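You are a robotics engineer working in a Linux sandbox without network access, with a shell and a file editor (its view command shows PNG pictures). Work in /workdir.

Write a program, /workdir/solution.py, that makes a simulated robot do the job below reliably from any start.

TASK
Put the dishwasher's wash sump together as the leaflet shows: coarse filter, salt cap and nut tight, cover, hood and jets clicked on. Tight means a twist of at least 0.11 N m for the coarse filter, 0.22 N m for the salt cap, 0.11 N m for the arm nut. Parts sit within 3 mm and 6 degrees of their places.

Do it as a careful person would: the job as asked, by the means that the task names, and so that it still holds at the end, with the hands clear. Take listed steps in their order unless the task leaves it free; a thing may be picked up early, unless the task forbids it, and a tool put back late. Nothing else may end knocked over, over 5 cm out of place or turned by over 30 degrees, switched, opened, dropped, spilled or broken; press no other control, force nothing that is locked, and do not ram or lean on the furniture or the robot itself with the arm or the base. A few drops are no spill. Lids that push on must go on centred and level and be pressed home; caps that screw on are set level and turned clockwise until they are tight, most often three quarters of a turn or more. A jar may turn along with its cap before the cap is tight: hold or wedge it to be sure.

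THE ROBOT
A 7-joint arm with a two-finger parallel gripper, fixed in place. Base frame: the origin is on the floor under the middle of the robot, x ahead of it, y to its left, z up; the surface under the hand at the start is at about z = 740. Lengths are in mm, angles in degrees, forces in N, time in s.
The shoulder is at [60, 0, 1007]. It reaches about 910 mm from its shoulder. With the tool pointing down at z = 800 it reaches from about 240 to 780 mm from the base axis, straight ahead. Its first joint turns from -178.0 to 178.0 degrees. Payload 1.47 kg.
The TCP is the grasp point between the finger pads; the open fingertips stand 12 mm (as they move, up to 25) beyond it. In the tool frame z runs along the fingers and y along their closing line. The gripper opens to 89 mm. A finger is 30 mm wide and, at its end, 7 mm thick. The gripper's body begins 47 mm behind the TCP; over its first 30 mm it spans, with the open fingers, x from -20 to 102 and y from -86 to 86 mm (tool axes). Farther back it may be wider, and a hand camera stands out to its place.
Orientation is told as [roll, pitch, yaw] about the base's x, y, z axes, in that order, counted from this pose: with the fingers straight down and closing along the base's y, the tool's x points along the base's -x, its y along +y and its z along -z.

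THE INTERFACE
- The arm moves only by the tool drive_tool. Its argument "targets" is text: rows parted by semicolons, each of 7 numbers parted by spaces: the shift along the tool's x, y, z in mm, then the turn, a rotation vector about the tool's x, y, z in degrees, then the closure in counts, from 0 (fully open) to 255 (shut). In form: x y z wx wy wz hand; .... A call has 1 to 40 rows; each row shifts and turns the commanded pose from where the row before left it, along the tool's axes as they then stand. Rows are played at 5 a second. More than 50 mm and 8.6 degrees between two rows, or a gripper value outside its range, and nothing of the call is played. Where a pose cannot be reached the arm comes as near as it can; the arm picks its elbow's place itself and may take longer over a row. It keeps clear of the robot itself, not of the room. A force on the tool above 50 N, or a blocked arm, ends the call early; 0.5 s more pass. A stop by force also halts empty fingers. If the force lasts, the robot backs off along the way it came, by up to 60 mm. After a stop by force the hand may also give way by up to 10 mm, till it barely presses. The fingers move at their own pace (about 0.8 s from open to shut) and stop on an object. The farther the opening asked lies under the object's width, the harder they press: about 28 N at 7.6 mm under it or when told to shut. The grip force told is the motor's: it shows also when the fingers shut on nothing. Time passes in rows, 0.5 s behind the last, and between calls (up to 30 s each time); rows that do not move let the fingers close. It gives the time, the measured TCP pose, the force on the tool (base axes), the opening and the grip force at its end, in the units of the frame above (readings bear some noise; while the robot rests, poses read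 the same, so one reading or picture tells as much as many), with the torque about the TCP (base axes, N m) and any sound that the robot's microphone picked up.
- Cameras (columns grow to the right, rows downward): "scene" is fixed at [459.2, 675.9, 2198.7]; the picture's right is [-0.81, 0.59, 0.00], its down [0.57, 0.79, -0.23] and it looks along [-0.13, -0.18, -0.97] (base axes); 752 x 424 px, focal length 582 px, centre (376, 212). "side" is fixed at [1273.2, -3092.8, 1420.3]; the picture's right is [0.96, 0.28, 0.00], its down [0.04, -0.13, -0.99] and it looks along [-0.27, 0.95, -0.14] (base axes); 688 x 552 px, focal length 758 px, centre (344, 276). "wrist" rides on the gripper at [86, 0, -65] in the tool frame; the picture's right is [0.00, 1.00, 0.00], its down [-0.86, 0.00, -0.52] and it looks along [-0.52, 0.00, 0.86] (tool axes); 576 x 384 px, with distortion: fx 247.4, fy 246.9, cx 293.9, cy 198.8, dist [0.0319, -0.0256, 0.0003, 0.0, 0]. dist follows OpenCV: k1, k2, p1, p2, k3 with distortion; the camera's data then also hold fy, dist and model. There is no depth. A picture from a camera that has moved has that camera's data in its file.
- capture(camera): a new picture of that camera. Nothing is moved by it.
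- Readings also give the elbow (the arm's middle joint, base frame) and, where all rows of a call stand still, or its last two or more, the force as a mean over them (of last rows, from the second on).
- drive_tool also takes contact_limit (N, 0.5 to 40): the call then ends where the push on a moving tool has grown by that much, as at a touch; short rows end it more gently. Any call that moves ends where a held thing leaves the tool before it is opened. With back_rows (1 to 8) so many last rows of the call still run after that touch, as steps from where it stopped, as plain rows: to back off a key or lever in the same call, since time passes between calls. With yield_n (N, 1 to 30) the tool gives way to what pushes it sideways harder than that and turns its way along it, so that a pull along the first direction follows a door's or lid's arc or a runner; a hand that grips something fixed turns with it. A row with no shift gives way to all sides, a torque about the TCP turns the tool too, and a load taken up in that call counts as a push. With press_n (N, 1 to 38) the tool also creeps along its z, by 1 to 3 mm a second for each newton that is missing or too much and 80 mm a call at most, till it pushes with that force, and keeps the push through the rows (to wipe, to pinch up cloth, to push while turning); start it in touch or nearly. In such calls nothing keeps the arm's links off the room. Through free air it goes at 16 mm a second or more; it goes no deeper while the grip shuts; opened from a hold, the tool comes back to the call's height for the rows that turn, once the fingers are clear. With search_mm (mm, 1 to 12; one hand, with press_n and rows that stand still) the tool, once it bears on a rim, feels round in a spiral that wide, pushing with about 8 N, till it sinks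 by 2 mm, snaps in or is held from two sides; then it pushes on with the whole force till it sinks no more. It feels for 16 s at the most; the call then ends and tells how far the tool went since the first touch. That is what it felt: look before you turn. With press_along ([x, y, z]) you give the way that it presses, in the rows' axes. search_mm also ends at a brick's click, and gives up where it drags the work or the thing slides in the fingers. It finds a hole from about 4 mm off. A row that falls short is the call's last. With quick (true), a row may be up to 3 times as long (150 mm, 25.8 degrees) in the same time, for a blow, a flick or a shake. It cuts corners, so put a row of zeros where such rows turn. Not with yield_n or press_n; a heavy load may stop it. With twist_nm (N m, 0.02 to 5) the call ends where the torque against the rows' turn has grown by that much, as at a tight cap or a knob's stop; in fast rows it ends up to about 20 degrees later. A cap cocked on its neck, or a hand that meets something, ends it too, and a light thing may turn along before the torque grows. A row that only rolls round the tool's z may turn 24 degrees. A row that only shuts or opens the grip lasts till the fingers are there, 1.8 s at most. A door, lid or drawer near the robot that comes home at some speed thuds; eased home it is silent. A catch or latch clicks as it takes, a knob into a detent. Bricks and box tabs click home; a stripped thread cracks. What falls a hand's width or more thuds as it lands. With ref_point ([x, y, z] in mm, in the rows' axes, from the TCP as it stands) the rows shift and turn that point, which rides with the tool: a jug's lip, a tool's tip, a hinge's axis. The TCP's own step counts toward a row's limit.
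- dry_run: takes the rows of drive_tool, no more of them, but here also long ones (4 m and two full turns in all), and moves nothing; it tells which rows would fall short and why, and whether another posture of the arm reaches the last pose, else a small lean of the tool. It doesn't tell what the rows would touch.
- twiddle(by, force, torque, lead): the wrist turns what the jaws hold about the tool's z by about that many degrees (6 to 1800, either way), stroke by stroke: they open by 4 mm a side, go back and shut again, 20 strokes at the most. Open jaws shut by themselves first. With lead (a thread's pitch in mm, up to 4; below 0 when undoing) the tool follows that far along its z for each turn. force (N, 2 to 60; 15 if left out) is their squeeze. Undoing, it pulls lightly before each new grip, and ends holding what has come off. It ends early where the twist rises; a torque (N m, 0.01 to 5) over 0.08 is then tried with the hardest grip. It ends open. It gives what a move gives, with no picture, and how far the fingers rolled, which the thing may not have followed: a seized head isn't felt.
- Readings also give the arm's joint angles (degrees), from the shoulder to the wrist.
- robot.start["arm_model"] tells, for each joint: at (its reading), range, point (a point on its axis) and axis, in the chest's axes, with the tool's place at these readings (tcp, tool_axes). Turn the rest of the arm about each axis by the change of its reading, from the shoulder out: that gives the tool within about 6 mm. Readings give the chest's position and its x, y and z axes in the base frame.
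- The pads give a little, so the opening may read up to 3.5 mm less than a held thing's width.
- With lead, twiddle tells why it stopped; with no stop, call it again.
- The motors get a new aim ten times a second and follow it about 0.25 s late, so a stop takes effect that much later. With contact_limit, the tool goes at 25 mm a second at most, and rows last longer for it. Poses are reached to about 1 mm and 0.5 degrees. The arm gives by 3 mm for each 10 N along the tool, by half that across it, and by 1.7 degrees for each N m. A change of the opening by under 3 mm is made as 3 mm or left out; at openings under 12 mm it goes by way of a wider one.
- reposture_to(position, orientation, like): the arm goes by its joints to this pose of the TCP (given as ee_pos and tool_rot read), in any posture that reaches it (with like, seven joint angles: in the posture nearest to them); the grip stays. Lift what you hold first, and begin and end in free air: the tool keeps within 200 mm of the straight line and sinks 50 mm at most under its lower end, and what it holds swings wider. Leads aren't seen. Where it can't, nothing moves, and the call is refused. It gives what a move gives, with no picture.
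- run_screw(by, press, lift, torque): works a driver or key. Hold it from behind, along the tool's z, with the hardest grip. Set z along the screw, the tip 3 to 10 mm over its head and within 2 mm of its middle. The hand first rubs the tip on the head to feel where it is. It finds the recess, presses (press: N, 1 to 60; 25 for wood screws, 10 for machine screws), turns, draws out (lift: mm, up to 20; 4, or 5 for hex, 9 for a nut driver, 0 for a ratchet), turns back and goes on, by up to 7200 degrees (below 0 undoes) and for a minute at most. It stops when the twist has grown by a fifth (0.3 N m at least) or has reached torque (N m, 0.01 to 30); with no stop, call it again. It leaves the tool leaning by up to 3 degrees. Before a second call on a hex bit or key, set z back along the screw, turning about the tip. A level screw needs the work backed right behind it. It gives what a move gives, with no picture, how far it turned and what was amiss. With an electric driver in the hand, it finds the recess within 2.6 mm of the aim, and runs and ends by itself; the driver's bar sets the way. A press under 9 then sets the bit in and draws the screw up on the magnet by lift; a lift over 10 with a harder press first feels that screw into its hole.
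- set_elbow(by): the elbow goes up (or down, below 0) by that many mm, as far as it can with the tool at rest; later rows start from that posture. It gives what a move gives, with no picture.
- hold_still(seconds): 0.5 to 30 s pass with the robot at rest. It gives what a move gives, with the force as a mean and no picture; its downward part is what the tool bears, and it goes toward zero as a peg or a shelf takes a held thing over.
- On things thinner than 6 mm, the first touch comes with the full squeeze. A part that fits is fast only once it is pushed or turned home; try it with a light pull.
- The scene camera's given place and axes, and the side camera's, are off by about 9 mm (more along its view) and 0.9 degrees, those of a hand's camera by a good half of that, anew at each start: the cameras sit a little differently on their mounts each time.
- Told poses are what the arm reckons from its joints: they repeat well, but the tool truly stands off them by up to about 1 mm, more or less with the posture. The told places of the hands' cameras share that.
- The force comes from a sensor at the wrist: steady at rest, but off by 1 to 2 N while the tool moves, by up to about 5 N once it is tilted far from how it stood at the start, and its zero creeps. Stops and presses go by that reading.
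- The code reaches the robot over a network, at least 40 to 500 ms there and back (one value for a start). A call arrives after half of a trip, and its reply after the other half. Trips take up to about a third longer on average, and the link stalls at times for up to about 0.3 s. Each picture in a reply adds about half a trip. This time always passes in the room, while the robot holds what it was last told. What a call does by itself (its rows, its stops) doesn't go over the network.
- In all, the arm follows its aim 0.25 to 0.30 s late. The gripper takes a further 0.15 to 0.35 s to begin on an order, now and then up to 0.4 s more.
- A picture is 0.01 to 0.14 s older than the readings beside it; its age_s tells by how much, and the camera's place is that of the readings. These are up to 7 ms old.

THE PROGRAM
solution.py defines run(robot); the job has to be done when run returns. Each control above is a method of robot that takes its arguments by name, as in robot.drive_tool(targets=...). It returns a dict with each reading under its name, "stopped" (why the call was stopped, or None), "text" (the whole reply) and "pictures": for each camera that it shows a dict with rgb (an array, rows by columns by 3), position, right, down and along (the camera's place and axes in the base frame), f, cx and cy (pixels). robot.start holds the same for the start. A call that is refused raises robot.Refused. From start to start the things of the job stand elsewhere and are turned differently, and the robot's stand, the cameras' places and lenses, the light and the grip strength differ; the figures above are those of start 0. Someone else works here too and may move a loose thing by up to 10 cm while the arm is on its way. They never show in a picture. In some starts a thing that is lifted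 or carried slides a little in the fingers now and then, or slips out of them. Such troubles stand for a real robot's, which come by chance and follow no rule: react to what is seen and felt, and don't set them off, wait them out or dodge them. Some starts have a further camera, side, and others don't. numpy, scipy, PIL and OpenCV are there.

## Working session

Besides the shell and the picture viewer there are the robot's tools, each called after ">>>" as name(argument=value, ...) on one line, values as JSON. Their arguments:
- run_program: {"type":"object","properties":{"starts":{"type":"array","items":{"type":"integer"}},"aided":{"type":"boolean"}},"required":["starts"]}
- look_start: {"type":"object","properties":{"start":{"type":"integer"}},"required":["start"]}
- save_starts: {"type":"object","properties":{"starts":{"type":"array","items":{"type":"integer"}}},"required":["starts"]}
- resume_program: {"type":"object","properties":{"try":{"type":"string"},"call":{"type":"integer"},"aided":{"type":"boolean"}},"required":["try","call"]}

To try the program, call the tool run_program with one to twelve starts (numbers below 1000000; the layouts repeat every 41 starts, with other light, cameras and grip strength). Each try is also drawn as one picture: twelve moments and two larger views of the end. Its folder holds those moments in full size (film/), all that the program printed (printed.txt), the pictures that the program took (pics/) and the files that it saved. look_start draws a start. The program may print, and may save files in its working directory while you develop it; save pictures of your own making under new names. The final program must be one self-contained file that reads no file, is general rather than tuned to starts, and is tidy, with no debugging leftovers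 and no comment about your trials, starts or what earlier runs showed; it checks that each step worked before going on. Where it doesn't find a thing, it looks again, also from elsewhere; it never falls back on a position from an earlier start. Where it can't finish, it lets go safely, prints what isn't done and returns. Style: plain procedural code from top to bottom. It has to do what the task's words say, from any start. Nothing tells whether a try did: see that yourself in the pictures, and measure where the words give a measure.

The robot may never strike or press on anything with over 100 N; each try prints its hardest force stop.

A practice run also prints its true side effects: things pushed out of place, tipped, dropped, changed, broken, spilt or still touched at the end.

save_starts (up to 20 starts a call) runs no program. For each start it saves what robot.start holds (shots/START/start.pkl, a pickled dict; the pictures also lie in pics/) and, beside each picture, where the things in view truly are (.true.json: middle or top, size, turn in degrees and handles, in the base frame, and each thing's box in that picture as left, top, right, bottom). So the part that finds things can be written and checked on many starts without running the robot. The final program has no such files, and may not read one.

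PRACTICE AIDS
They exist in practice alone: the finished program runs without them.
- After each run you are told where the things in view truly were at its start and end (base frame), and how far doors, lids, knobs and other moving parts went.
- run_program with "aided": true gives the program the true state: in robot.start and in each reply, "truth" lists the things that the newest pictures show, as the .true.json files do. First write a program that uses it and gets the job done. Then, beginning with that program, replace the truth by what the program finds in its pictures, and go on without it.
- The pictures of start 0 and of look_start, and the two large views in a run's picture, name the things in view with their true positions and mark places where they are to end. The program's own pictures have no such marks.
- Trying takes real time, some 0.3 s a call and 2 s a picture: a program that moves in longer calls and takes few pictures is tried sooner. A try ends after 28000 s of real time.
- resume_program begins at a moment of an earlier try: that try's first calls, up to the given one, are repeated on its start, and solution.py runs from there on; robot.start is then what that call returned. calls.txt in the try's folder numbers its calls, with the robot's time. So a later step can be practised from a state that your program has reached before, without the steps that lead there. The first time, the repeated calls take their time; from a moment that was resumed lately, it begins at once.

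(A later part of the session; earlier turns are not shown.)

>>> run_program(starts=[151,152,153,154,155,156,157,158,159], aided=true)

```text
start 151: the program ran to its end; ended at 584 s after 288 calls; force stops 0; side effects: none; picture: runs/059_start151/film.png
truly, at the start (base frame, mm): fine filter middle [132.0, 658.0, 763.0], turned -43.0 degrees; filter plate middle [158.0, 550.0, 749.0], turned -52.0 degrees; pump impeller middle [438.0, 577.0, 757.0], turned -86.0 degrees; pump seal middle [538.0, 312.0, 751.0], turned -44.0 degrees; check valve middle [435.0, 298.0, 756.0], turned 114.0 degrees; salt seal middle [478.0, 251.0, 751.0], turned -44.0 degrees; bearing ring middle [426.0, 197.0, 751.0], turned -44.0 degrees; spray arm middle [278.0, 346.0, 752.0], turned -46.0 degrees; coarse filter middle [274.0, 732.0, 764.0], turned -118.0 degrees; pump cover middle [234.0, 635.0, 753.0], turned -32.0 degrees; valve hood middle [645.0, 324.0, 754.0], turned -40.0 degrees; salt cap middle [621.0, 400.0, 750.0], turned 8.0 degrees; arm nut middle [583.0, 269.0, 749.0], turned 176.0 degrees; spray jet middle [560.0, 466.0, 748.0], turned -175.0 degrees; spray jet middle [365.0, 358.0, 748.0], turned 45.0 degrees; spray jet middle [517.0, 158.0, 748.0], turned -179.0 degrees
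truly, at the end (base frame, mm): fine filter middle [132.0, 658.0, 763.0], turned -43.0 degrees; filter plate middle [158.0, 550.0, 749.0], turned -52.0 degrees; pump impeller middle [372.0, 419.0, 769.0], turned 22.0 degrees; pump seal middle [372.0, 419.0, 764.0], turned -49.0 degrees; check valve middle [435.0, 298.0, 756.0], turned 114.0 degrees; salt seal middle [479.0, 251.0, 751.0], turned -44.0 degrees; bearing ring middle [427.0, 197.0, 751.0], turned -44.0 degrees; spray arm middle [278.0, 346.0, 752.0], turned -46.0 degrees; coarse filter middle [274.0, 732.0, 764.0], turned -118.0 degrees; pump cover middle [372.0, 419.0, 779.0], turned -139.0 degrees; valve hood middle [645.0, 324.0, 754.0], turned -40.0 degrees; salt cap middle [621.0, 400.0, 750.0], turned 8.0 degrees; arm nut middle [583.0, 269.0, 749.0], turned 176.0 degrees; spray jet middle [560.0, 466.0, 748.0], turned -175.0 degrees; spray jet middle [365.0, 358.0, 748.0], turned 45.0 degrees; spray jet middle [517.0, 158.0, 748.0], turned -179.0 degrees
PLAN 2
Trying again: dropped pump seal.
Trying again: dropped pump cover.
The sump is put together.

start 152: the program ran to its end; ended at 721 s after 373 calls; force stops 0; side effects: none; picture: runs/059_start152/film.png
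truly, at the start (base frame, mm): fine filter middle [240.0, 561.0, 763.0], turned -121.0 degrees; filter plate middle [116.0, 597.0, 749.0], turned 85.0 degrees; pump seal middle [620.0, 292.0, 751.0], turned -47.0 degrees; check valve middle [341.0, 392.0, 756.0], turned 126.0 degrees; salt seal middle [558.0, 234.0, 751.0], turned -47.0 degrees; bearing ring middle [503.0, 183.0, 751.0], turned -47.0 degrees; spray arm middle [316.0, 336.0, 752.0], turned -46.0 degrees; coarse filter middle [506.0, 513.0, 764.0], turned -113.0 degrees; pump cover middle [258.0, 662.0, 753.0], turned 21.0 degrees; valve hood middle [357.0, 657.0, 754.0], turned 61.0 degrees; salt cap middle [604.0, 405.0, 750.0], turned -59.0 degrees; arm nut middle [427.0, 174.0, 749.0], turned 28.0 degrees; spray jet middle [482.0, 319.0, 748.0], turned 102.0 degrees; spray jet middle [704.0, 344.0, 748.0], turned 67.0 degrees; spray jet middle [492.0, 365.0, 748.0], turned -61.0 degrees; plate hoop middle [656.0, 133.0, 798.0], turned 45.0 degrees
truly, at the end (base frame, mm): fine filter middle [240.0, 561.0, 763.0], turned -121.0 degrees; filter plate middle [116.0, 597.0, 749.0], turned 85.0 degrees; pump impeller middle [360.0, 774.0, 757.0], turned -95.0 degrees; pump seal middle [620.0, 292.0, 751.0], turned -47.0 degrees; check valve middle [341.0, 392.0, 756.0], turned 126.0 degrees; salt seal middle [464.0, 442.0, 768.0], turned 28.0 degrees; bearing ring middle [420.0, 481.0, 826.0], turned -54.0 degrees; spray arm middle [316.0, 336.0, 752.0], turned -46.0 degrees; coarse filter middle [506.0, 513.0, 764.0], turned -113.0 degrees; pump cover middle [258.0, 662.0, 753.0], turned 21.0 degrees; valve hood middle [357.0, 657.0, 754.0], turned 61.0 degrees; salt cap middle [465.0, 442.0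, 780.0], turned -158.0 degrees; spray jet middle [482.0, 319.0, 748.0], turned 102.0 degrees; spray jet middle [704.0, 344.0, 748.0], turned 67.0 degrees; spray jet middle [492.0, 365.0, 748.0], turned -61.0 degrees; ring rest middle [561.0, 238.0, 744.0], turned -47.0 degrees
PLAN 3
Trying again: dropped salt seal.
Trying again: dropped salt cap.
The salt cap is tight: 0.41 N m after 728 degrees.
Trying again: dropped bearing ring.
The sump is put together.

start 153: the program ran to its end; ended at 647 s after 326 calls; force stops 0; side effects: none; picture: runs/059_start153/film.png
truly, at the start (base frame, mm): fine filter middle [188.0, 746.0, 763.0], turned -103.0 degrees; filter plate middle [58.0, 543.0, 749.0], turned -54.0 degrees; pump impeller middle [372.0, 552.0, 757.0], turned -95.0 degrees; pump seal middle [584.0, 349.0, 751.0], turned -48.0 degrees; check valve middle [373.0, 170.0, 756.0], turned 145.0 degrees; salt seal middle [521.0, 292.0, 751.0], turned -48.0 degrees; bearing ring middle [465.0, 242.0, 751.0], turned -48.0 degrees; spray arm middle [258.0, 330.0, 752.0], turned -46.0 degrees; coarse filter middle [441.0, 504.0, 764.0], turned 138.0 degrees; pump cover middle [273.0, 650.0, 753.0], turned -46.0 degrees; valve hood middle [202.0, 296.0, 754.0], turned 106.0 degrees; salt cap middle [443.0, 347.0, 750.0], turned -66.0 degrees; arm nut middle [625.0, 410.0, 749.0], turned 11.0 degrees; spray jet middle [510.0, 365.0, 748.0], turned -50.0 degrees; spray jet middle [401.0, 269.0, 748.0], turned 118.0 degrees; spray jet middle [405.0, 193.0, 748.0], turned 27.0 degrees
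truly, at the end (base frame, mm): fine filter middle [188.0, 746.0, 763.0], turned -103.0 degrees; filter plate middle [58.0, 543.0, 749.0], turned -54.0 degrees; pump impeller middle [301.0, 419.0, 769.0], turned 54.0 degrees; pump seal middle [584.0, 349.0, 751.0], turned -48.0 degrees; check valve middle [338.0, 375.0, 768.0], turned -62.0 degrees; salt seal middle [521.0, 292.0, 751.0], turned -48.0 degrees; bearing ring middle [465.0, 242.0, 751.0], turned -48.0 degrees; spray arm middle [258.0, 330.0, 752.0], turned -46.0 degrees; coarse filter middle [441.0, 504.0, 764.0], turned 138.0 degrees; pump cover middle [273.0, 650.0, 753.0], turned -46.0 degrees; valve hood middle [202.0, 296.0, 754.0], turned 106.0 degrees; salt cap middle [443.0, 347.0, 750.0], turned -66.0 degrees; arm nut middle [625.0, 410.0, 749.0], turned 11.0 degrees; spray jet middle [510.0, 365.0, 748.0], turned -50.0 degrees; spray jet middle [401.0, 269.0, 748.0], turned 118.0 degrees; spray jet middle [405.0, 193.0, 748.0], turned 27.0 degrees
PLAN 8
Trying again: dropped check valve.
Trying again: dropped impeller.
Trying again: the fingers missed the impeller.
Trying again: the fingers missed the impeller.
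Stopped: the fingers missed the impeller. Not fitted: impeller, valve hood.

start 154: the program ran to its end; ended at 527 s after 259 calls; force stops 0; side effects: none; picture: runs/059_start154/film.png
truly, at the start (base frame, mm): fine filter middle [107.0, 707.0, 763.0], turned 144.0 degrees; filter plate middle [-21.0, 565.0, 749.0], turned 33.0 degrees; pump impeller middle [152.0, 759.0, 757.0], turned -140.0 degrees; pump seal middle [409.0, 290.0, 751.0], turned -35.0 degrees; check valve middle [371.0, 139.0, 756.0], turned 170.0 degrees; salt seal middle [360.0, 220.0, 751.0], turned -35.0 degrees; bearing ring middle [317.0, 159.0, 751.0], turned -35.0 degrees; spray arm middle [132.0, 377.0, 752.0], turned -45.0 degrees; coarse filter middle [228.0, 643.0, 764.0], turned 136.0 degrees; pump cover middle [99.0, 600.0, 753.0], turned -36.0 degrees; valve hood middle [298.0, 300.0, 754.0], turned 120.0 degrees; salt cap middle [324.0, 542.0, 750.0], turned 131.0 degrees; arm nut middle [391.0, 457.0, 749.0], turned 58.0 degrees; spray jet middle [535.0, 333.0, 748.0], turned 124.0 degrees; spray jet middle [91.0, 351.0, 748.0], turned 36.0 degrees; spray jet middle [141.0, 287.0, 748.0], turned 140.0 degrees
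truly, at the end (base frame, mm): fine filter middle [107.0, 707.0, 763.0], turned 144.0 degrees; filter plate middle [-21.0, 565.0, 749.0], turned 33.0 degrees; pump impeller middle [152.0, 759.0, 757.0], turned -140.0 degrees; pump seal middle [409.0, 290.0, 751.0], turned -35.0 degrees; check valve middle [268.0, 375.0, 768.0], turned 51.0 degrees; salt seal middle [360.0, 220.0, 751.0], turned -35.0 degrees; bearing ring middle [317.0, 159.0, 751.0], turned -35.0 degrees; spray arm middle [132.0, 377.0, 752.0], turned -45.0 degrees; coarse filter middle [228.0, 643.0, 764.0], turned 136.0 degrees; pump cover middle [99.0, 600.0, 753.0], turned -36.0 degrees; valve hood middle [298.0, 300.0, 754.0], turned 120.0 degrees; salt cap middle [324.0, 542.0, 750.0], turned 131.0 degrees; arm nut middle [391.0, 457.0, 749.0], turned 58.0 degrees; spray jet middle [535.0, 333.0, 748.0], turned 124.0 degrees; spray jet middle [91.0, 351.0, 748.0], turned 36.0 degrees; spray jet middle [141.0, 287.0, 748.0], turned 140.0 degrees
PLAN 1
Trying again: dropped check valve.
Stopped: the check valve was not found. Not fitted: check valve, impeller, valve hood.

start 155: the program ran to its end; ended at 865 s after 418 calls; force stops 0; side effects: none; picture: runs/059_start155/film.png
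truly, at the start (base frame, mm): fine filter middle [363.0, 587.0, 763.0], turned -50.0 degrees; filter plate middle [168.0, 483.0, 749.0], turned 132.0 degrees; pump impeller middle [499.0, 455.0, 757.0], turned -150.0 degrees; pump seal middle [610.0, 273.0, 751.0], turned -49.0 degrees; check valve middle [464.0, 211.0, 756.0], turned 33.0 degrees; salt seal middle [546.0, 218.0, 751.0], turned -49.0 degrees; spray arm middle [300.0, 297.0, 752.0], turned -50.0 degrees; coarse filter middle [408.0, 522.0, 764.0], turned -64.0 degrees; pump cover middle [287.0, 507.0, 753.0], turned 145.0 degrees; valve hood middle [493.0, 59.0, 754.0], turned -78.0 degrees; salt cap middle [588.0, 375.0, 750.0], turned 29.0 degrees; arm nut middle [619.0, 150.0, 749.0], turned 155.0 degrees
truly, at the end (base frame, mm): fine filter middle [381.0, 401.0, 775.0], turned 85.0 degrees; filter plate middle [382.0, 401.0, 788.0], turned -178.0 degrees; pump impeller middle [499.0, 455.0, 757.0], turned -150.0 degrees; pump seal middle [610.0, 273.0, 751.0], turned -49.0 degrees; check valve middle [464.0, 211.0, 756.0], turned 33.0 degrees; salt seal middle [546.0, 218.0, 751.0], turned -49.0 degrees; bearing ring middle [489.0, 169.0, 751.0], turned -49.0 degrees; spray arm middle [300.0, 297.0, 752.0], turned -50.0 degrees; coarse filter middle [381.0, 401.0, 786.0], turned 84.0 degrees; pump cover middle [287.0, 507.0, 753.0], turned 145.0 degrees; valve hood middle [493.0, 59.0, 754.0], turned -78.0 degrees; salt cap middle [588.0, 375.0, 750.0], turned 29.0 degrees; arm nut middle [619.0, 150.0, 749.0], turned 155.0 degrees; spray jet middle [450.0, 115.0, 748.0], turned -55.0 degrees; spray jet middle [591.0, 102.0, 748.0], turned 4.0 degrees; spray jet middle [542.0, 39.0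, 748.0], turned 108.0 degrees
PLAN 7
Trying again: dropped fine filter.
Trying again: dropped filter plate.
Trying again: dropped coarse filter.
Trying again: the coarse filter does not come free.
The coarse filter is tight: 0.19 N m after 353 degrees.
The sump is put together.

start 156: the program ran to its end; ended at 667 s after 367 calls; force stops 0; side effects: none; picture: runs/059_start156/film.png
truly, at the start (base frame, mm): fine filter middle [579.0, 99.0, 763.0], turned -22.0 degrees; filter plate middle [305.0, 220.0, 749.0], turned 32.0 degrees; pump impeller middle [440.0, 142.0, 757.0], turned 33.0 degrees; pump seal middle [563.0, -286.0, 751.0], turned -90.0 degrees; check valve middle [648.0, -378.0, 756.0], turned -46.0 degrees; salt seal middle [478.0, -287.0, 751.0], turned -90.0 degrees; bearing ring middle [403.0, -287.0, 751.0], turned -90.0 degrees; spray arm middle [306.0, -24.0, 752.0], turned -91.0 degrees; coarse filter middle [564.0, 3.0, 764.0], turned 73.0 degrees; pump cover middle [486.0, 227.0, 753.0], turned -11.0 degrees; valve hood middle [602.0, -76.0, 754.0], turned 26.0 degrees; salt cap middle [572.0, -187.0, 750.0], turned -67.0 degrees; arm nut middle [287.0, -310.0, 749.0], turned 68.0 degrees; spray jet middle [360.0, 93.0, 748.0], turned -26.0 degrees; spray jet middle [346.0, -354.0, 748.0], turned 68.0 degrees; spray jet middle [583.0, -359.0, 748.0], turned 54.0 degrees
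truly, at the end (base frame, mm): fine filter middle [454.0, 14.0, 775.0], turned -46.0 degrees; filter plate middle [453.0, 14.0, 788.0], turned 74.0 degrees; pump impeller middle [440.0, 142.0, 757.0], turned 33.0 degrees; pump seal middle [563.0, -286.0, 751.0], turned -90.0 degrees; check valve middle [648.0, -378.0, 756.0], turned -46.0 degrees; salt seal middle [478.0, -287.0, 751.0], turned -90.0 degrees; bearing ring middle [403.0, -287.0, 751.0], turned -90.0 degrees; spray arm middle [306.0, -24.0, 752.0], turned -91.0 degrees; coarse filter middle [453.0, 14.0, 786.0], turned -127.0 degrees; pump cover middle [486.0, 227.0, 753.0], turned -11.0 degrees; valve hood middle [602.0, -76.0, 754.0], turned 26.0 degrees; salt cap middle [572.0, -187.0, 750.0], turned -67.0 degrees; arm nut middle [287.0, -310.0, 749.0], turned 68.0 degrees; spray jet middle [360.0, 93.0, 748.0], turned -26.0 degrees; spray jet middle [346.0, -354.0, 748.0], turned 68.0 degrees; spray jet middle [583.0, -359.0, 748.0], turned 54.0 degrees
PLAN 0
Trying again: dropped fine filter.
Trying again: dropped filter plate.
Trying again: dropped coarse filter.
The coarse filter is tight: 0.19 N m after 353 degrees.
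The sump is put together.

start 157: the program ran to its end; ended at 546 s after 318 calls; force stops 0; side effects: none; picture: runs/059_start157/film.png
truly, at the start (base frame, mm): fine filter middle [238.0, 501.0, 763.0], turned 104.0 degrees; filter plate middle [134.0, 404.0, 749.0], turned 178.0 degrees; pump impeller middle [422.0, 461.0, 757.0], turned -111.0 degrees; pump seal middle [691.0, 240.0, 751.0], turned -47.0 degrees; check valve middle [454.0, 100.0, 756.0], turned 30.0 degrees; salt seal middle [629.0, 181.0, 751.0], turned -47.0 degrees; bearing ring middle [575.0, 130.0, 751.0], turned -47.0 degrees; spray arm middle [295.0, 185.0, 752.0], turned -21.0 degrees; coarse filter middle [349.0, 512.0, 764.0], turned -42.0 degrees; pump cover middle [280.0, 624.0, 753.0], turned -45.0 degrees; valve hood middle [702.0, 167.0, 754.0], turned -134.0 degrees; salt cap middle [556.0, 220.0, 750.0], turned 152.0 degrees; arm nut middle [511.0, 63.0, 749.0], turned 6.0 degrees; spray jet middle [472.0, 156.0, 748.0], turned 131.0 degrees; spray jet middle [598.0, 89.0, 748.0], turned -114.0 degrees; spray jet middle [538.0, 332.0, 748.0], turned 76.0 degrees
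truly, at the end (base frame, mm): fine filter middle [238.0, 501.0, 763.0], turned 104.0 degrees; filter plate middle [134.0, 404.0, 749.0], turned 178.0 degrees; pump impeller middle [372.0, 277.0, 769.0], turned -172.0 degrees; pump seal middle [371.0, 277.0, 764.0], turned -49.0 degrees; check valve middle [454.0, 100.0, 756.0], turned 30.0 degrees; salt seal middle [464.0, 300.0, 768.0], turned 37.0 degrees; bearing ring middle [574.0, 130.0, 751.0], turned -46.0 degrees; spray arm middle [295.0, 185.0, 752.0], turned -21.0 degrees; coarse filter middle [349.0, 512.0, 764.0], turned -42.0 degrees; pump cover middle [280.0, 624.0, 753.0], turned -45.0 degrees; valve hood middle [702.0, 167.0, 754.0], turned -134.0 degrees; salt cap middle [556.0, 220.0, 750.0], turned 152.0 degrees; arm nut middle [511.0, 63.0, 749.0], turned 6.0 degrees; spray jet middle [472.0, 156.0, 748.0], turned 131.0 degrees; spray jet middle [598.0, 89.0, 748.0], turned -114.0 degrees; spray jet middle [538.0, 332.0, 748.0], turned 76.0 degrees
PLAN 5
Trying again: the impeller is not where it was.
Trying again: dropped pump seal.
Trying again: dropped salt seal.
The sump is put together.

start 158: the program ran to its end; ended at 927 s after 517 calls; force stops 0; side effects: none; picture: runs/059_start158/film.png
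truly, at the start (base frame, mm): fine filter middle [227.0, 640.0, 763.0], turned -8.0 degrees; filter plate middle [45.0, 525.0, 749.0], turned -118.0 degrees; pump impeller middle [77.0, 688.0, 757.0], turned -110.0 degrees; pump seal middle [568.0, 363.0, 751.0], turned -45.0 degrees; check valve middle [344.0, 179.0, 756.0], turned -52.0 degrees; salt seal middle [508.0, 303.0, 751.0], turned -45.0 degrees; bearing ring middle [455.0, 250.0, 751.0], turned -45.0 degrees; spray arm middle [217.0, 349.0, 752.0], turned -53.0 degrees; coarse filter middle [480.0, 473.0, 764.0], turned -44.0 degrees; pump cover middle [143.0, 733.0, 753.0], turned 166.0 degrees; valve hood middle [526.0, 227.0, 754.0], turned 138.0 degrees; salt cap middle [693.0, 550.0, 750.0], turned -163.0 degrees; arm nut middle [613.0, 315.0, 749.0], turned 153.0 degrees; spray jet middle [519.0, 415.0, 748.0], turned 103.0 degrees; spray jet middle [392.0, 333.0, 748.0], turned -149.0 degrees; spray jet middle [430.0, 533.0, 748.0], turned -151.0 degrees
truly, at the end (base frame, mm): fine filter middle [227.0, 640.0, 763.0], turned -8.0 degrees; filter plate middle [45.0, 525.0, 749.0], turned -118.0 degrees; pump impeller middle [77.0, 688.0, 757.0], turned -110.0 degrees; pump seal middle [568.0, 363.0, 751.0], turned -45.0 degrees; check valve middle [344.0, 179.0, 756.0], turned -52.0 degrees; salt seal middle [508.0, 303.0, 751.0], turned -45.0 degrees; spray arm middle [350.0, 481.0, 840.0], turned -45.0 degrees; coarse filter middle [480.0, 473.0, 764.0], turned -44.0 degrees; pump cover middle [143.0, 733.0, 753.0], turned 166.0 degrees; valve hood middle [526.0, 227.0, 754.0], turned 138.0 degrees; salt cap middle [693.0, 550.0, 750.0], turned -163.0 degrees; arm nut middle [349.0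, 481.0, 856.0], turned -30.0 degrees; spray jet middle [298.0, 532.0, 852.0], turned 66.0 degrees; spray jet middle [441.0, 391.0, 852.0], turned -170.0 degrees; spray jet middle [258.0, 571.0, 852.0], turned -150.0 degrees; ring rest middle [511.0, 306.0, 744.0], turned -45.0 degrees
PLAN 4
Trying again: the fingers missed the spray arm.
Trying again: dropped spray arm.
Trying again: dropped arm nut.
The arm nut is tight: 0.19 N m after 2153 degrees.
The sump is put together.

start 159: the program ran to its end; ended at 670 s after 377 calls; force stops 0; side effects: none; picture: runs/059_start159/film.png
truly, at the start (base frame, mm): fine filter middle [505.0, 176.0, 763.0], turned 34.0 degrees; filter plate middle [322.0, 243.0, 749.0], turned -104.0 degrees; pump impeller middle [580.0, 147.0, 757.0], turned 85.0 degrees; pump seal middle [593.0, -245.0, 751.0], turned -98.0 degrees; salt seal middle [509.0, -233.0, 751.0], turned -98.0 degrees; bearing ring middle [435.0, -222.0, 751.0], turned -98.0 degrees; spray arm middle [313.0, 5.0, 752.0], turned -90.0 degrees; coarse filter middle [564.0, 50.0, 764.0], turned 111.0 degrees; pump cover middle [539.0, 270.0, 753.0], turned -98.0 degrees; valve hood middle [573.0, -125.0, 754.0], turned 23.0 degrees; salt cap middle [461.0, -314.0, 750.0], turned -87.0 degrees; spray jet middle [365.0, 48.0, 748.0], turned 143.0 degrees; sump leaflet middle [725.0, 131.0, 873.0], turned -89.0 degrees
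truly, at the end (base frame, mm): fine filter middle [505.0, 176.0, 763.0], turned 34.0 degrees; filter plate middle [322.0, 243.0, 749.0], turned -104.0 degrees; pump impeller middle [580.0, 147.0, 757.0], turned 85.0 degrees; pump seal middle [593.0, -245.0, 751.0], turned -98.0 degrees; check valve middle [262.0, 23.0, 756.0], turned -4.0 degrees; salt seal middle [509.0, -233.0, 751.0], turned -98.0 degrees; spray arm middle [487.0, -7.0, 840.0], turned -90.0 degrees; coarse filter middle [564.0, 50.0, 764.0], turned 111.0 degrees; pump cover middle [539.0, 270.0, 753.0], turned -98.0 degrees; valve hood middle [573.0, -125.0, 754.0], turned 23.0 degrees; salt cap middle [461.0, -314.0, 750.0], turned -87.0 degrees; arm nut middle [487.0, -7.0, 856.0], turned 20.0 degrees; spray jet middle [487.0, 65.0, 852.0], turned -88.0 degrees; spray jet middle [487.0, 121.0, 852.0], turned 180.0 degrees; spray jet middle [487.0, -135.0, 852.0], turned 45.0 degrees; sump leaflet middle [725.0, 131.0, 873.0], turned -89.0 degrees
PLAN 6
The arm nut is tight: 0.20 N m after 2155 degrees.
The sump is put together.
```

```bash
cd /workdir; for s in 151 152 153 154 155 156 157 158 159; do echo "== $s"; grep -h "EMPTY\|IN PLACE\|DROP\|DONE\|LOST\|inspect\|YAW\|SITS" runs/059_start$s/notes.txt | sed 's/.*\(\[[0-9]*\] [A-Za-z]\)/\1/' | cut -c1-150; done
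```

```text
== 151
[108] EMPTY impeller
[161] IN PLACE? impeller score 0.02 [ 0.  -0.7  2.5] TRUE[ 67.1 159.1 -14.5] t0
[203] SITS impeller score 0.85 against 0.74 TRUE[1.1 0.4 0. ] t0
[203] DONE impeller TRUE[1.1 0.4 0. ] t0
[203] EMPTY pump seal
[221] IN PLACE? pump seal [[0.0, 0.0], [0.0, 0.0], [0.0, 0.0]] TRUE[ 167.1 -106.6  -12.8] t0
[264] DROP pump seal low
[289] IN PLACE? pump seal [[536.0, 0.0], [533.0, 0.0], [497.0, 0.0]] TRUE[1.1 0.4 0.2] t0
[289] LOST dropped pump seal
[345] inspect pump seal [   2. -234.   25.] tilt 66 score 0.16 TRUE[-178.7  114.7   -1.1] t0
[364] inspect pump seal [ -21. -225.   21.] tilt 48 score 0.16 TRUE[-155.5  124.4    3.2] t0
[384] inspect pump seal [-45. -27.  26.] tilt 6 score 0.61 TRUE[ 1.3  1.  -2.1] t0
[399] DONE pump seal TRUE[1.1 0.4 0.2] t0
[399] EMPTY pump cover
[414] IN PLACE? pump cover score 0.10 [ 0.7  0.  -1. ] TRUE[-137.6  216.4  -25. ] t0
[446] DROP pump cover low
[468] IN PLACE? pump cover score 0.72 [0.  0.  1.5] TRUE[ 1.1  0.4 -0.5] t0
[468] LOST dropped pump cover
[523] inspect pump cover [-44. -27.  40.] tilt 1 score 0.81 TRUE[ 0.7  0.4 -0.3] t0
[576] SITS pump cover score 0.80 against 0.66 TRUE[1.1 0.4 0. ] t0
[576] DONE pump cover TRUE[1.1 0.4 0. ] t0
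== 152
[105] EMPTY salt seal
[152] IN PLACE? salt seal [[0.0, 0.0], [0.0, 0.0], [0.0, 0.0]] TRUE[  93.3 -207.7  -16.8] t0
[181] DROP salt seal low
[211] IN PLACE? salt seal [[538.0, 302.0], [431.0, 224.0], [369.0, 196.0]] TRUE[-0.7  0.3 10.2] t15
[211] LOST dropped salt seal
[270] inspect salt seal [ 37. -76.  36.] tilt 9 score 0.60 TRUE[-0.4  1.2  1.8] t15
[298] DONE salt seal TRUE[-0.7  0.3  0.2] t0
[298] EMPTY salt cap
[318] IN PLACE? salt cap score 0.14 [-0.7  0.   4.5] TRUE[140.  -36.7 -34.5] t0
[340] DROP salt cap low
[365] IN PLACE? salt cap score 0.68 [0.  0.  6.5] TRUE[ 0.3  0.3 -0.5] t0
[365] LOST dropped salt cap
[419] inspect salt cap [ 38. -76.  46.] tilt 0 score 0.70 TRUE[0.3 0.6 0.1] t0
[546] SITS salt cap score 0.68 against 0.47 TRUE[0.3 0.3 0. ] t0
[546] DONE salt cap TRUE[0.3 0.3 0. ] t0
[546] EMPTY bearing ring
[562] IN PLACE? bearing ring score 0.05 [0.7 0.7 1.5] TRUE[  81.9 -298.   -76.3] t0
[583] DROP bearing ring low
[605] IN PLACE? bearing ring score 0.46 [0.  0.7 0. ] TRUE[-0.4  0.   0.2] t0
[605] LOST dropped bearing ring
[658] inspect bearing ring [-114. -279.   19.] tilt 76 score 0.34 
[678] inspect bearing ring [-127. -284.   15.] tilt 44 score 0.28 
[694] inspect bearing ring [ 34. -16.  86.] tilt 4 score 0.47 TRUE[0.2 0.1 0.3] t0
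[717] SITS bearing ring score 0.53 against 0.33 TRUE[0.2 0.1 0.3] t0
[717] DONE bearing ring TRUE[-0.4  0.7  0.2] t0
== 153
[90] EMPTY check valve
[131] IN PLACE? check valve score 0.03 [-0.7  0.7 11. ] TRUE[  35.1 -207.1  -23. ] t0
[146] DROP check valve high
[162] IN PLACE? check valve score -0.00 [-0.7  0.7 11. ] TRUE[  29.1 -100.1  -30. ] t90
[162] LOST dropped check valve
[206] inspect check valve [ -99. -173.    9.] tilt 95 score 0.44 TRUE[0.4 0.2 0. ] t90
[252] inspect check valve [-161. -316.   16.] tilt 0 score 0.50 TRUE[ 0.4 -0.3  0. ] t0
[284] SITS check valve score 0.32 against 0.19 TRUE[-0.6 -1.4  0. ] t0
[284] DONE check valve TRUE[-0.6 -1.4  0. ] t0
[284] EMPTY impeller
[300] IN PLACE? impeller score 0.04 [-0.7  0.  -1. ] TRUE[ 71.8 132.5 -11. ] t0
[324] DROP impeller high
[344] IN PLACE? impeller score 0.62 [0. 0. 0.] TRUE[ 0.1 -0.5 -0. ] t0
[344] LOST dropped impeller
[392] inspect impeller [-47. -29.  44.] tilt 20 score 0.39 TRUE[  0.2   3.4 -14.7] t0
[410] inspect impeller [110. 285.  46.] tilt 166 score 0.40 
[434] LOST the fingers missed the impeller
[479] inspect impeller [-48. -30.  41.] tilt 25 score 0.39 TRUE[  0.2   4.3 -12.3] t0
[497] inspect impeller [110. 285.  54.] tilt 166 score 0.40 
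[523] inspect impeller [ -53. -264.   29.] tilt 20 score 0.35 
[551] LOST the fingers missed the impeller
[601] inspect impeller [-47. -29.  44.] tilt 21 score 0.42 TRUE[  0.1   3.3 -14.6] t0
[640] LOST the fingers missed the impeller
== 154
[104] EMPTY check valve
[146] IN PLACE? check valve score -0.03 [-0.7 -0.7 11. ] TRUE[ 104.  -235.2  -22.9] t0
[173] DROP check valve low
[190] IN PLACE? check valve score 0.30 [ 0.7 -0.7 -1. ] TRUE[-0.4  0.8  1.1] t0
[190] LOST dropped check valve
[242] inspect check valve [105. 131.  49.] tilt 31 score 0.30 TRUE[  43.7 -259.9  -21.1] t0
[261] inspect check valve [122. 151.  17.] tilt 79 score 0.12 TRUE[  46.3 -286.2   11.3] t0
[281] inspect check valve [-134.   16.   14.] tilt 69 score 0.19 TRUE[131.4  -9.6  14.2] t0
[300] IN PLACE? check valve score 0.30 [ 0.7 -0.7 -1. ] TRUE[-0.4  0.8  1.1] t0
[392] inspect check valve [ 63. 270.  46.] tilt 125 score 0.30 TRUE[ 171.6 -328.2  -17.6] t0
[422] inspect check valve [-127.  261.   23.] tilt 32 score 0.20 TRUE[ 299.7 -187.5    5.3] t0
[448] inspect check valve [-109.  259.   24.] tilt 35 score 0.25 TRUE[ 286.  -198.9    4.2] t0
[472] IN PLACE? check valve score 0.30 [ 0.7 -0.7 -1. ] TRUE[-0.4  0.8  1.1] t0
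[523] LOST the check valve was not found
== 155
[101] EMPTY fine filter
[144] IN PLACE? fine filter score 0.08 [-0.7 -0.7  7.5] TRUE[-17.2 186.  -19.3] t0
[161] DROP fine filter high
[186] IN PLACE? fine filter score 0.18 [ 0.7 -0.7  8. ] TRUE[  2.4 -11.   -0.8] t69
[186] LOST dropped fine filter
[235] inspect fine filter [-6. 45. 42.] tilt 69 score 0.68 TRUE[ 0.2 -0.4 -0.1] t69
[306] inspect fine filter [  50. -271.   23.] tilt 0 score 0.76 TRUE[-0.1 -0.4  0.2] t0
[339] SITS fine filter score 0.74 against 0.70 TRUE[ 1.1 -0.7  0.2] t0
[339] DONE fine filter TRUE[ 1.1 -0.7  0.2] t0
[339] EMPTY filter plate
[355] IN PLACE? filter plate score 0.22 [-0.7 -0.7  6. ] TRUE[-212.2   82.   -45.5] t0
[372] DROP filter plate high
[397] IN PLACE? filter plate score 0.62 [ 0.7 -0.7  0. ] TRUE[ 0.4  0.  -0.5] t0
[397] LOST dropped filter plate
[447] inspect filter plate [-137.  259.   39.] tilt 34 score 0.17 TRUE[242.  -47.9   8.9] t0
[472] inspect filter plate [ 0. 54. 48.] tilt 3 score 0.60 TRUE[ 0.2 -0.2 -0.1] t0
[496] SITS filter plate score 0.60 against 0.52 TRUE[ 0.2 -0.2 -0.1] t0
[496] DONE filter plate TRUE[ 1.1 -0.7 -0.5] t0
[496] EMPTY coarse filter
[510] IN PLACE? coarse filter score 0.26 [ 0.7 -0.7 -1. ] TRUE[ 26.4 121.  -20.8] t0
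[527] DROP coarse filter high
[552] IN PLACE? coarse filter score 0.67 [-0.7  0.   3.5] TRUE[ 0.8 -0.7  0.7] t0
[552] LOST dropped coarse filter
[602] inspect coarse filter [-81. 245.  30.] tilt 100 score 0.14 TRUE[191.9 -77.5  19.7] t0
[628] inspect coarse filter [-2. 48. 56.] tilt 10 score 0.38 TRUE[-3.1  5.7 -5.7] t0
[655] inspect coarse filter [-75. 299.  26.] tilt 87 score 0.14 TRUE[ 225.3 -119.8   23.9] t0
[679] LOST the coarse filter does not come free
[731] inspect coarse filter [-81. 244.  30.] tilt 100 score 0.14 TRUE[191.5 -76.9  19.7] t0
[755] inspect coarse filter [-2. 53. 52.] tilt 7 score 0.49 TRUE[ 0.1  2.8 -1.9] t0
[781] inspect coarse filter [106. 190.  24.] tilt 76 score 0.14 TRUE[  21.6 -171.1   25.9] t0
[805] IN PLACE? coarse filter score 0.68 [-0.7 -0.7  4. ] TRUE[0.8 0.  0.2] t0
[858] SITS coarse filter score 0.72 against 0.66 TRUE[ 0.1 -0.7  0.2] t0
[858] DONE coarse filter TRUE[ 0.1 -0.7  0.2] t0
== 156
[107] EMPTY fine filter
[154] IN PLACE? fine filter score 0.07 [-0.7  0.   7. ] TRUE[125.7  84.7 -18.8] t0
[173] DROP fine filter low
[196] IN PLACE? fine filter score 0.64 [-0.7 -0.7  0.5] TRUE[-0.3  0.4 -0.3] t0
[196] LOST dropped fine filter
[256] inspect fine filter [-0. 55. 34.] tilt 0 score 0.73 TRUE[-0.5 -0.3  0.6] t0
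[278] SITS fine filter score 0.95 against 0.90 TRUE[-0.5 -0.3  0.6] t0
[278] DONE fine filter TRUE[-1.  -0.3  0.2] t0
[278] EMPTY filter plate
[297] IN PLACE? filter plate score 0.25 [0.  0.7 4. ] TRUE[-149.   205.   -43.4] t0
[323] DROP filter plate low
[344] IN PLACE? filter plate score 0.63 [0.  0.  0.5] TRUE[-1.  -0.3 -0.9] t0
[344] LOST dropped filter plate
[402] inspect filter plate [-0. 55. 48.] tilt 3 score 0.63 TRUE[-0.7 -0.   0.4] t0
[423] SITS filter plate score 0.64 against 0.54 TRUE[-0.7 -0.   0.4] t0
[423] DONE filter plate TRUE[-1.  -0.3 -0.4] t0
[423] EMPTY coarse filter
[436] IN PLACE? coarse filter score 0.21 [ 0.7 -0.7 -1. ] TRUE[109.3 -10.6 -20.8] t0
[453] DROP coarse filter low
[476] IN PLACE? coarse filter score 0.64 [0.  0.  3.5] TRUE[-1.  -0.3  0.7] t0
[476] LOST dropped coarse filter
[536] inspect coarse filter [-92. 250.  46.] tilt 38 score 0.16 TRUE[  91.5 -195.4    3.8] t0
[557] inspect coarse filter [-5. 56. 52.] tilt 21 score 0.40 TRUE[ 4.1 -1.4 -1.5] t0
[584] inspect coarse filter [129. 121.  36.] tilt 131 score 0.17 TRUE[-129.5  -66.3   14.4] t0
[608] IN PLACE? coarse filter score 0.66 [ 0.  -0.7  4. ] TRUE[-1.   0.4  0.2] t0
[662] SITS coarse filter score 0.70 against 0.55 TRUE[-1.  -0.3  0.2] t0
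[662] DONE coarse filter TRUE[-1.  -0.3  0.2] t0
== 157
[93] EMPTY impeller
[138] IN PLACE? impeller score 0.04 [0.  0.  0.5] TRUE[ 50.5 183.2 -12.5] t0
[141] LOST the impeller is not where it was
[211] SITS impeller score 0.75 against 0.52 TRUE[ 0.5 -0.8  0. ] t0
[211] DONE impeller TRUE[ 0.5 -0.8  0. ] t0
[211] EMPTY pump seal
[224] IN PLACE? pump seal [[0.0, 0.0], [0.0, 0.0], [0.0, 0.0]] TRUE[319.5 -37.8 -12.8] t0
[269] DROP pump seal off
[289] IN PLACE? pump seal [[561.0, 2.0], [497.0, 0.0], [502.0, 0.0]] TRUE[-0.5 -0.8  0.2] t0
[289] LOST dropped pump seal
[342] inspect pump seal [-45. -26.  26.] tilt 6 score 0.53 TRUE[-0.3 -0.3 -1.7] t0
[354] DONE pump seal TRUE[-0.5 -0.8  0.2] t0
[354] EMPTY salt seal
[365] IN PLACE? salt seal [[0.0, 0.0], [0.0, 0.0], [0.0, 0.0]] TRUE[ 163.9 -120.1  -16.8] t0
[389] DROP salt seal off
[414] IN PLACE? salt seal [[496.0, 0.0], [466.0, 0.0], [471.0, 0.0]] TRUE[-0.1 -1.1  0.2] t0
[414] LOST dropped salt seal
[469] inspect salt seal [  84. -251.   19.] tilt 44 score 0.10 TRUE[-156.9   89.8    8.8] t0
[493] inspect salt seal [ 152. -280.   19.] tilt 44 score 0.10 TRUE[-225.6   63.     9. ] t0
[517] inspect salt seal [ 125. -284.   22.] tilt 55 score 0.11 TRUE[-208.8   84.4    6.1] t0
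[535] IN PLACE? salt seal [[490.0, 0.0], [455.0, 0.0], [473.0, 0.0]] TRUE[-0.1 -1.1  0.2] t0
[542] DONE salt seal TRUE[-0.1 -1.1  0.2] t0
== 158
[139] EMPTY bearing ring
[158] IN PLACE? bearing ring score 0.07 [ 0.7 -0.7  0.5] TRUE[ 105.5 -230.9  -75.3] t0
[194] SITS bearing ring score 0.37 against 0.30 TRUE[ 0.2 -1.6  0.2] t0
[194] DONE bearing ring TRUE[ 0.2 -1.6  0.2] t0
[194] EMPTY spray arm
[207] IN PLACE? spray arm score 0.06 [-0.7  0.   0. ] TRUE[-131.1 -132.6  -88. ] t0 y82
[221] LOST the fingers missed the spray arm
[286] DROP spray arm low
[309] IN PLACE? spray arm score 0.32 [ 0.   0.7 -0.5] TRUE[ 0.2 -1.3  0.5] t0 y90
[309] LOST dropped spray arm
[362] inspect arm [251. 283.  34.] tilt 11 score 0.11 TRUE[  59.5 -366.    63.4] t0 y90
[366] inspect arm [253. 283.  36.] tilt 12 score 0.12 TRUE[  58.  -367.4   61.4] t0 y90
[384] IN PLACE? spray arm score 0.36 [ 0.  0. -1.] TRUE[ 0.2 -0.6  1. ] t0 y90
[400] SITS spray arm score 0.37 against 0.17 TRUE[ 0.2 -0.6  1. ] t0 y90
[400] DONE spray arm TRUE[ 0.2 -0.6  1. ] t0 y90
[400] EMPTY arm nut
[417] IN PLACE? arm nut score 0.06 [0.7 0.7 8. ] TRUE[ 263.5 -167.3 -115. ] t0
[440] DROP arm nut low
[465] IN PLACE? arm nut score 0.53 [0.  0.  6.5] TRUE[ 0.2 -0.6  0.5] t0
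[465] LOST dropped arm nut
[513] inspect arm nut [ -58. -250.   15.] tilt 81 score 0.16 
[541] inspect arm nut [ 120. -128.   51.] tilt 43 score 0.30 TRUE[-139.9   16.7   71.6] t0
[560] inspect arm nut [ -8. 310.  14.] tilt 146 score 0.24 
[577] IN PLACE? arm nut score 0.53 [0. 0. 7.] TRUE[ 0.2 -0.6 -0. ] t0
[706] SITS arm nut score 0.63 against 0.38 TRUE[ 0.2 -0.6 -0. ] t0
[706] DONE arm nut TRUE[ 0.2 -0.6 -0. ] t0
[748] DONE spray jet TRUE[ 1.2  0.5 36. ] t0
[791] DONE spray jet TRUE[-40.5  38.9  36. ] t0
[837] DONE spray jet TRUE[-0.1 -1.  35. ] t0
YAW after jets [0.88]
YAW after nudge [0.88]
YAW set 3 [3.88]
YAW after nudge [0.88]
YAW set -2 [-2.12]
YAW after nudge [-0.12]
YAW set 1.5 [1.88]
YAW after nudge [-0.12]
YAW set -4 [-4.12]
YAW after nudge [-0.12]
== 159
[112] EMPTY bearing ring
[156] IN PLACE? bearing ring score 0.05 [ 0.7 -0.7  0.5] TRUE[ -53.4 -214.5  -75.3] t0
[185] SITS bearing ring score 0.48 against 0.34 TRUE[-0.7 -0.2  0.2] t0
[185] DONE bearing ring TRUE[-0.7 -0.2  0.2] t0
[185] EMPTY spray arm
[198] IN PLACE? spray arm score 0.07 [-0.7 -0.7  4. ] TRUE[-174.    12.5  -92. ] t0 y90
[268] SITS spray arm score 0.42 against 0.25 TRUE[-0.7 -0.2  0. ] t0 y90
[268] DONE spray arm TRUE[-0.7 -0.2  0. ] t0 y90
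[268] EMPTY arm nut
[279] IN PLACE? arm nut score 0.02 [0.  0.7 8.5] 
[421] SITS arm nut score 0.71 against 0.51 TRUE[-0.7 -0.2  0. ] t0
[421] DONE arm nut TRUE[-0.7 -0.2  0. ] t0
[464] DONE spray jet TRUE[ 0.7 -0.2 34. ] t0
[524] DONE spray jet TRUE[-0.3 56.8 30. ] t1
[570] DONE spray jet TRUE[-0.1 -0.2 34. ] t0
YAW after jets [-0.0]
YAW after nudge [-0.0]
YAW set 3 [3.0]
YAW after nudge [1.0]
YAW set -2 [-1.0]
YAW after nudge [-0.0]
YAW set 1.5 [1.0]
YAW after nudge [-0.0]
YAW set -4 [-4.0]
YAW after nudge [-0.0]
```

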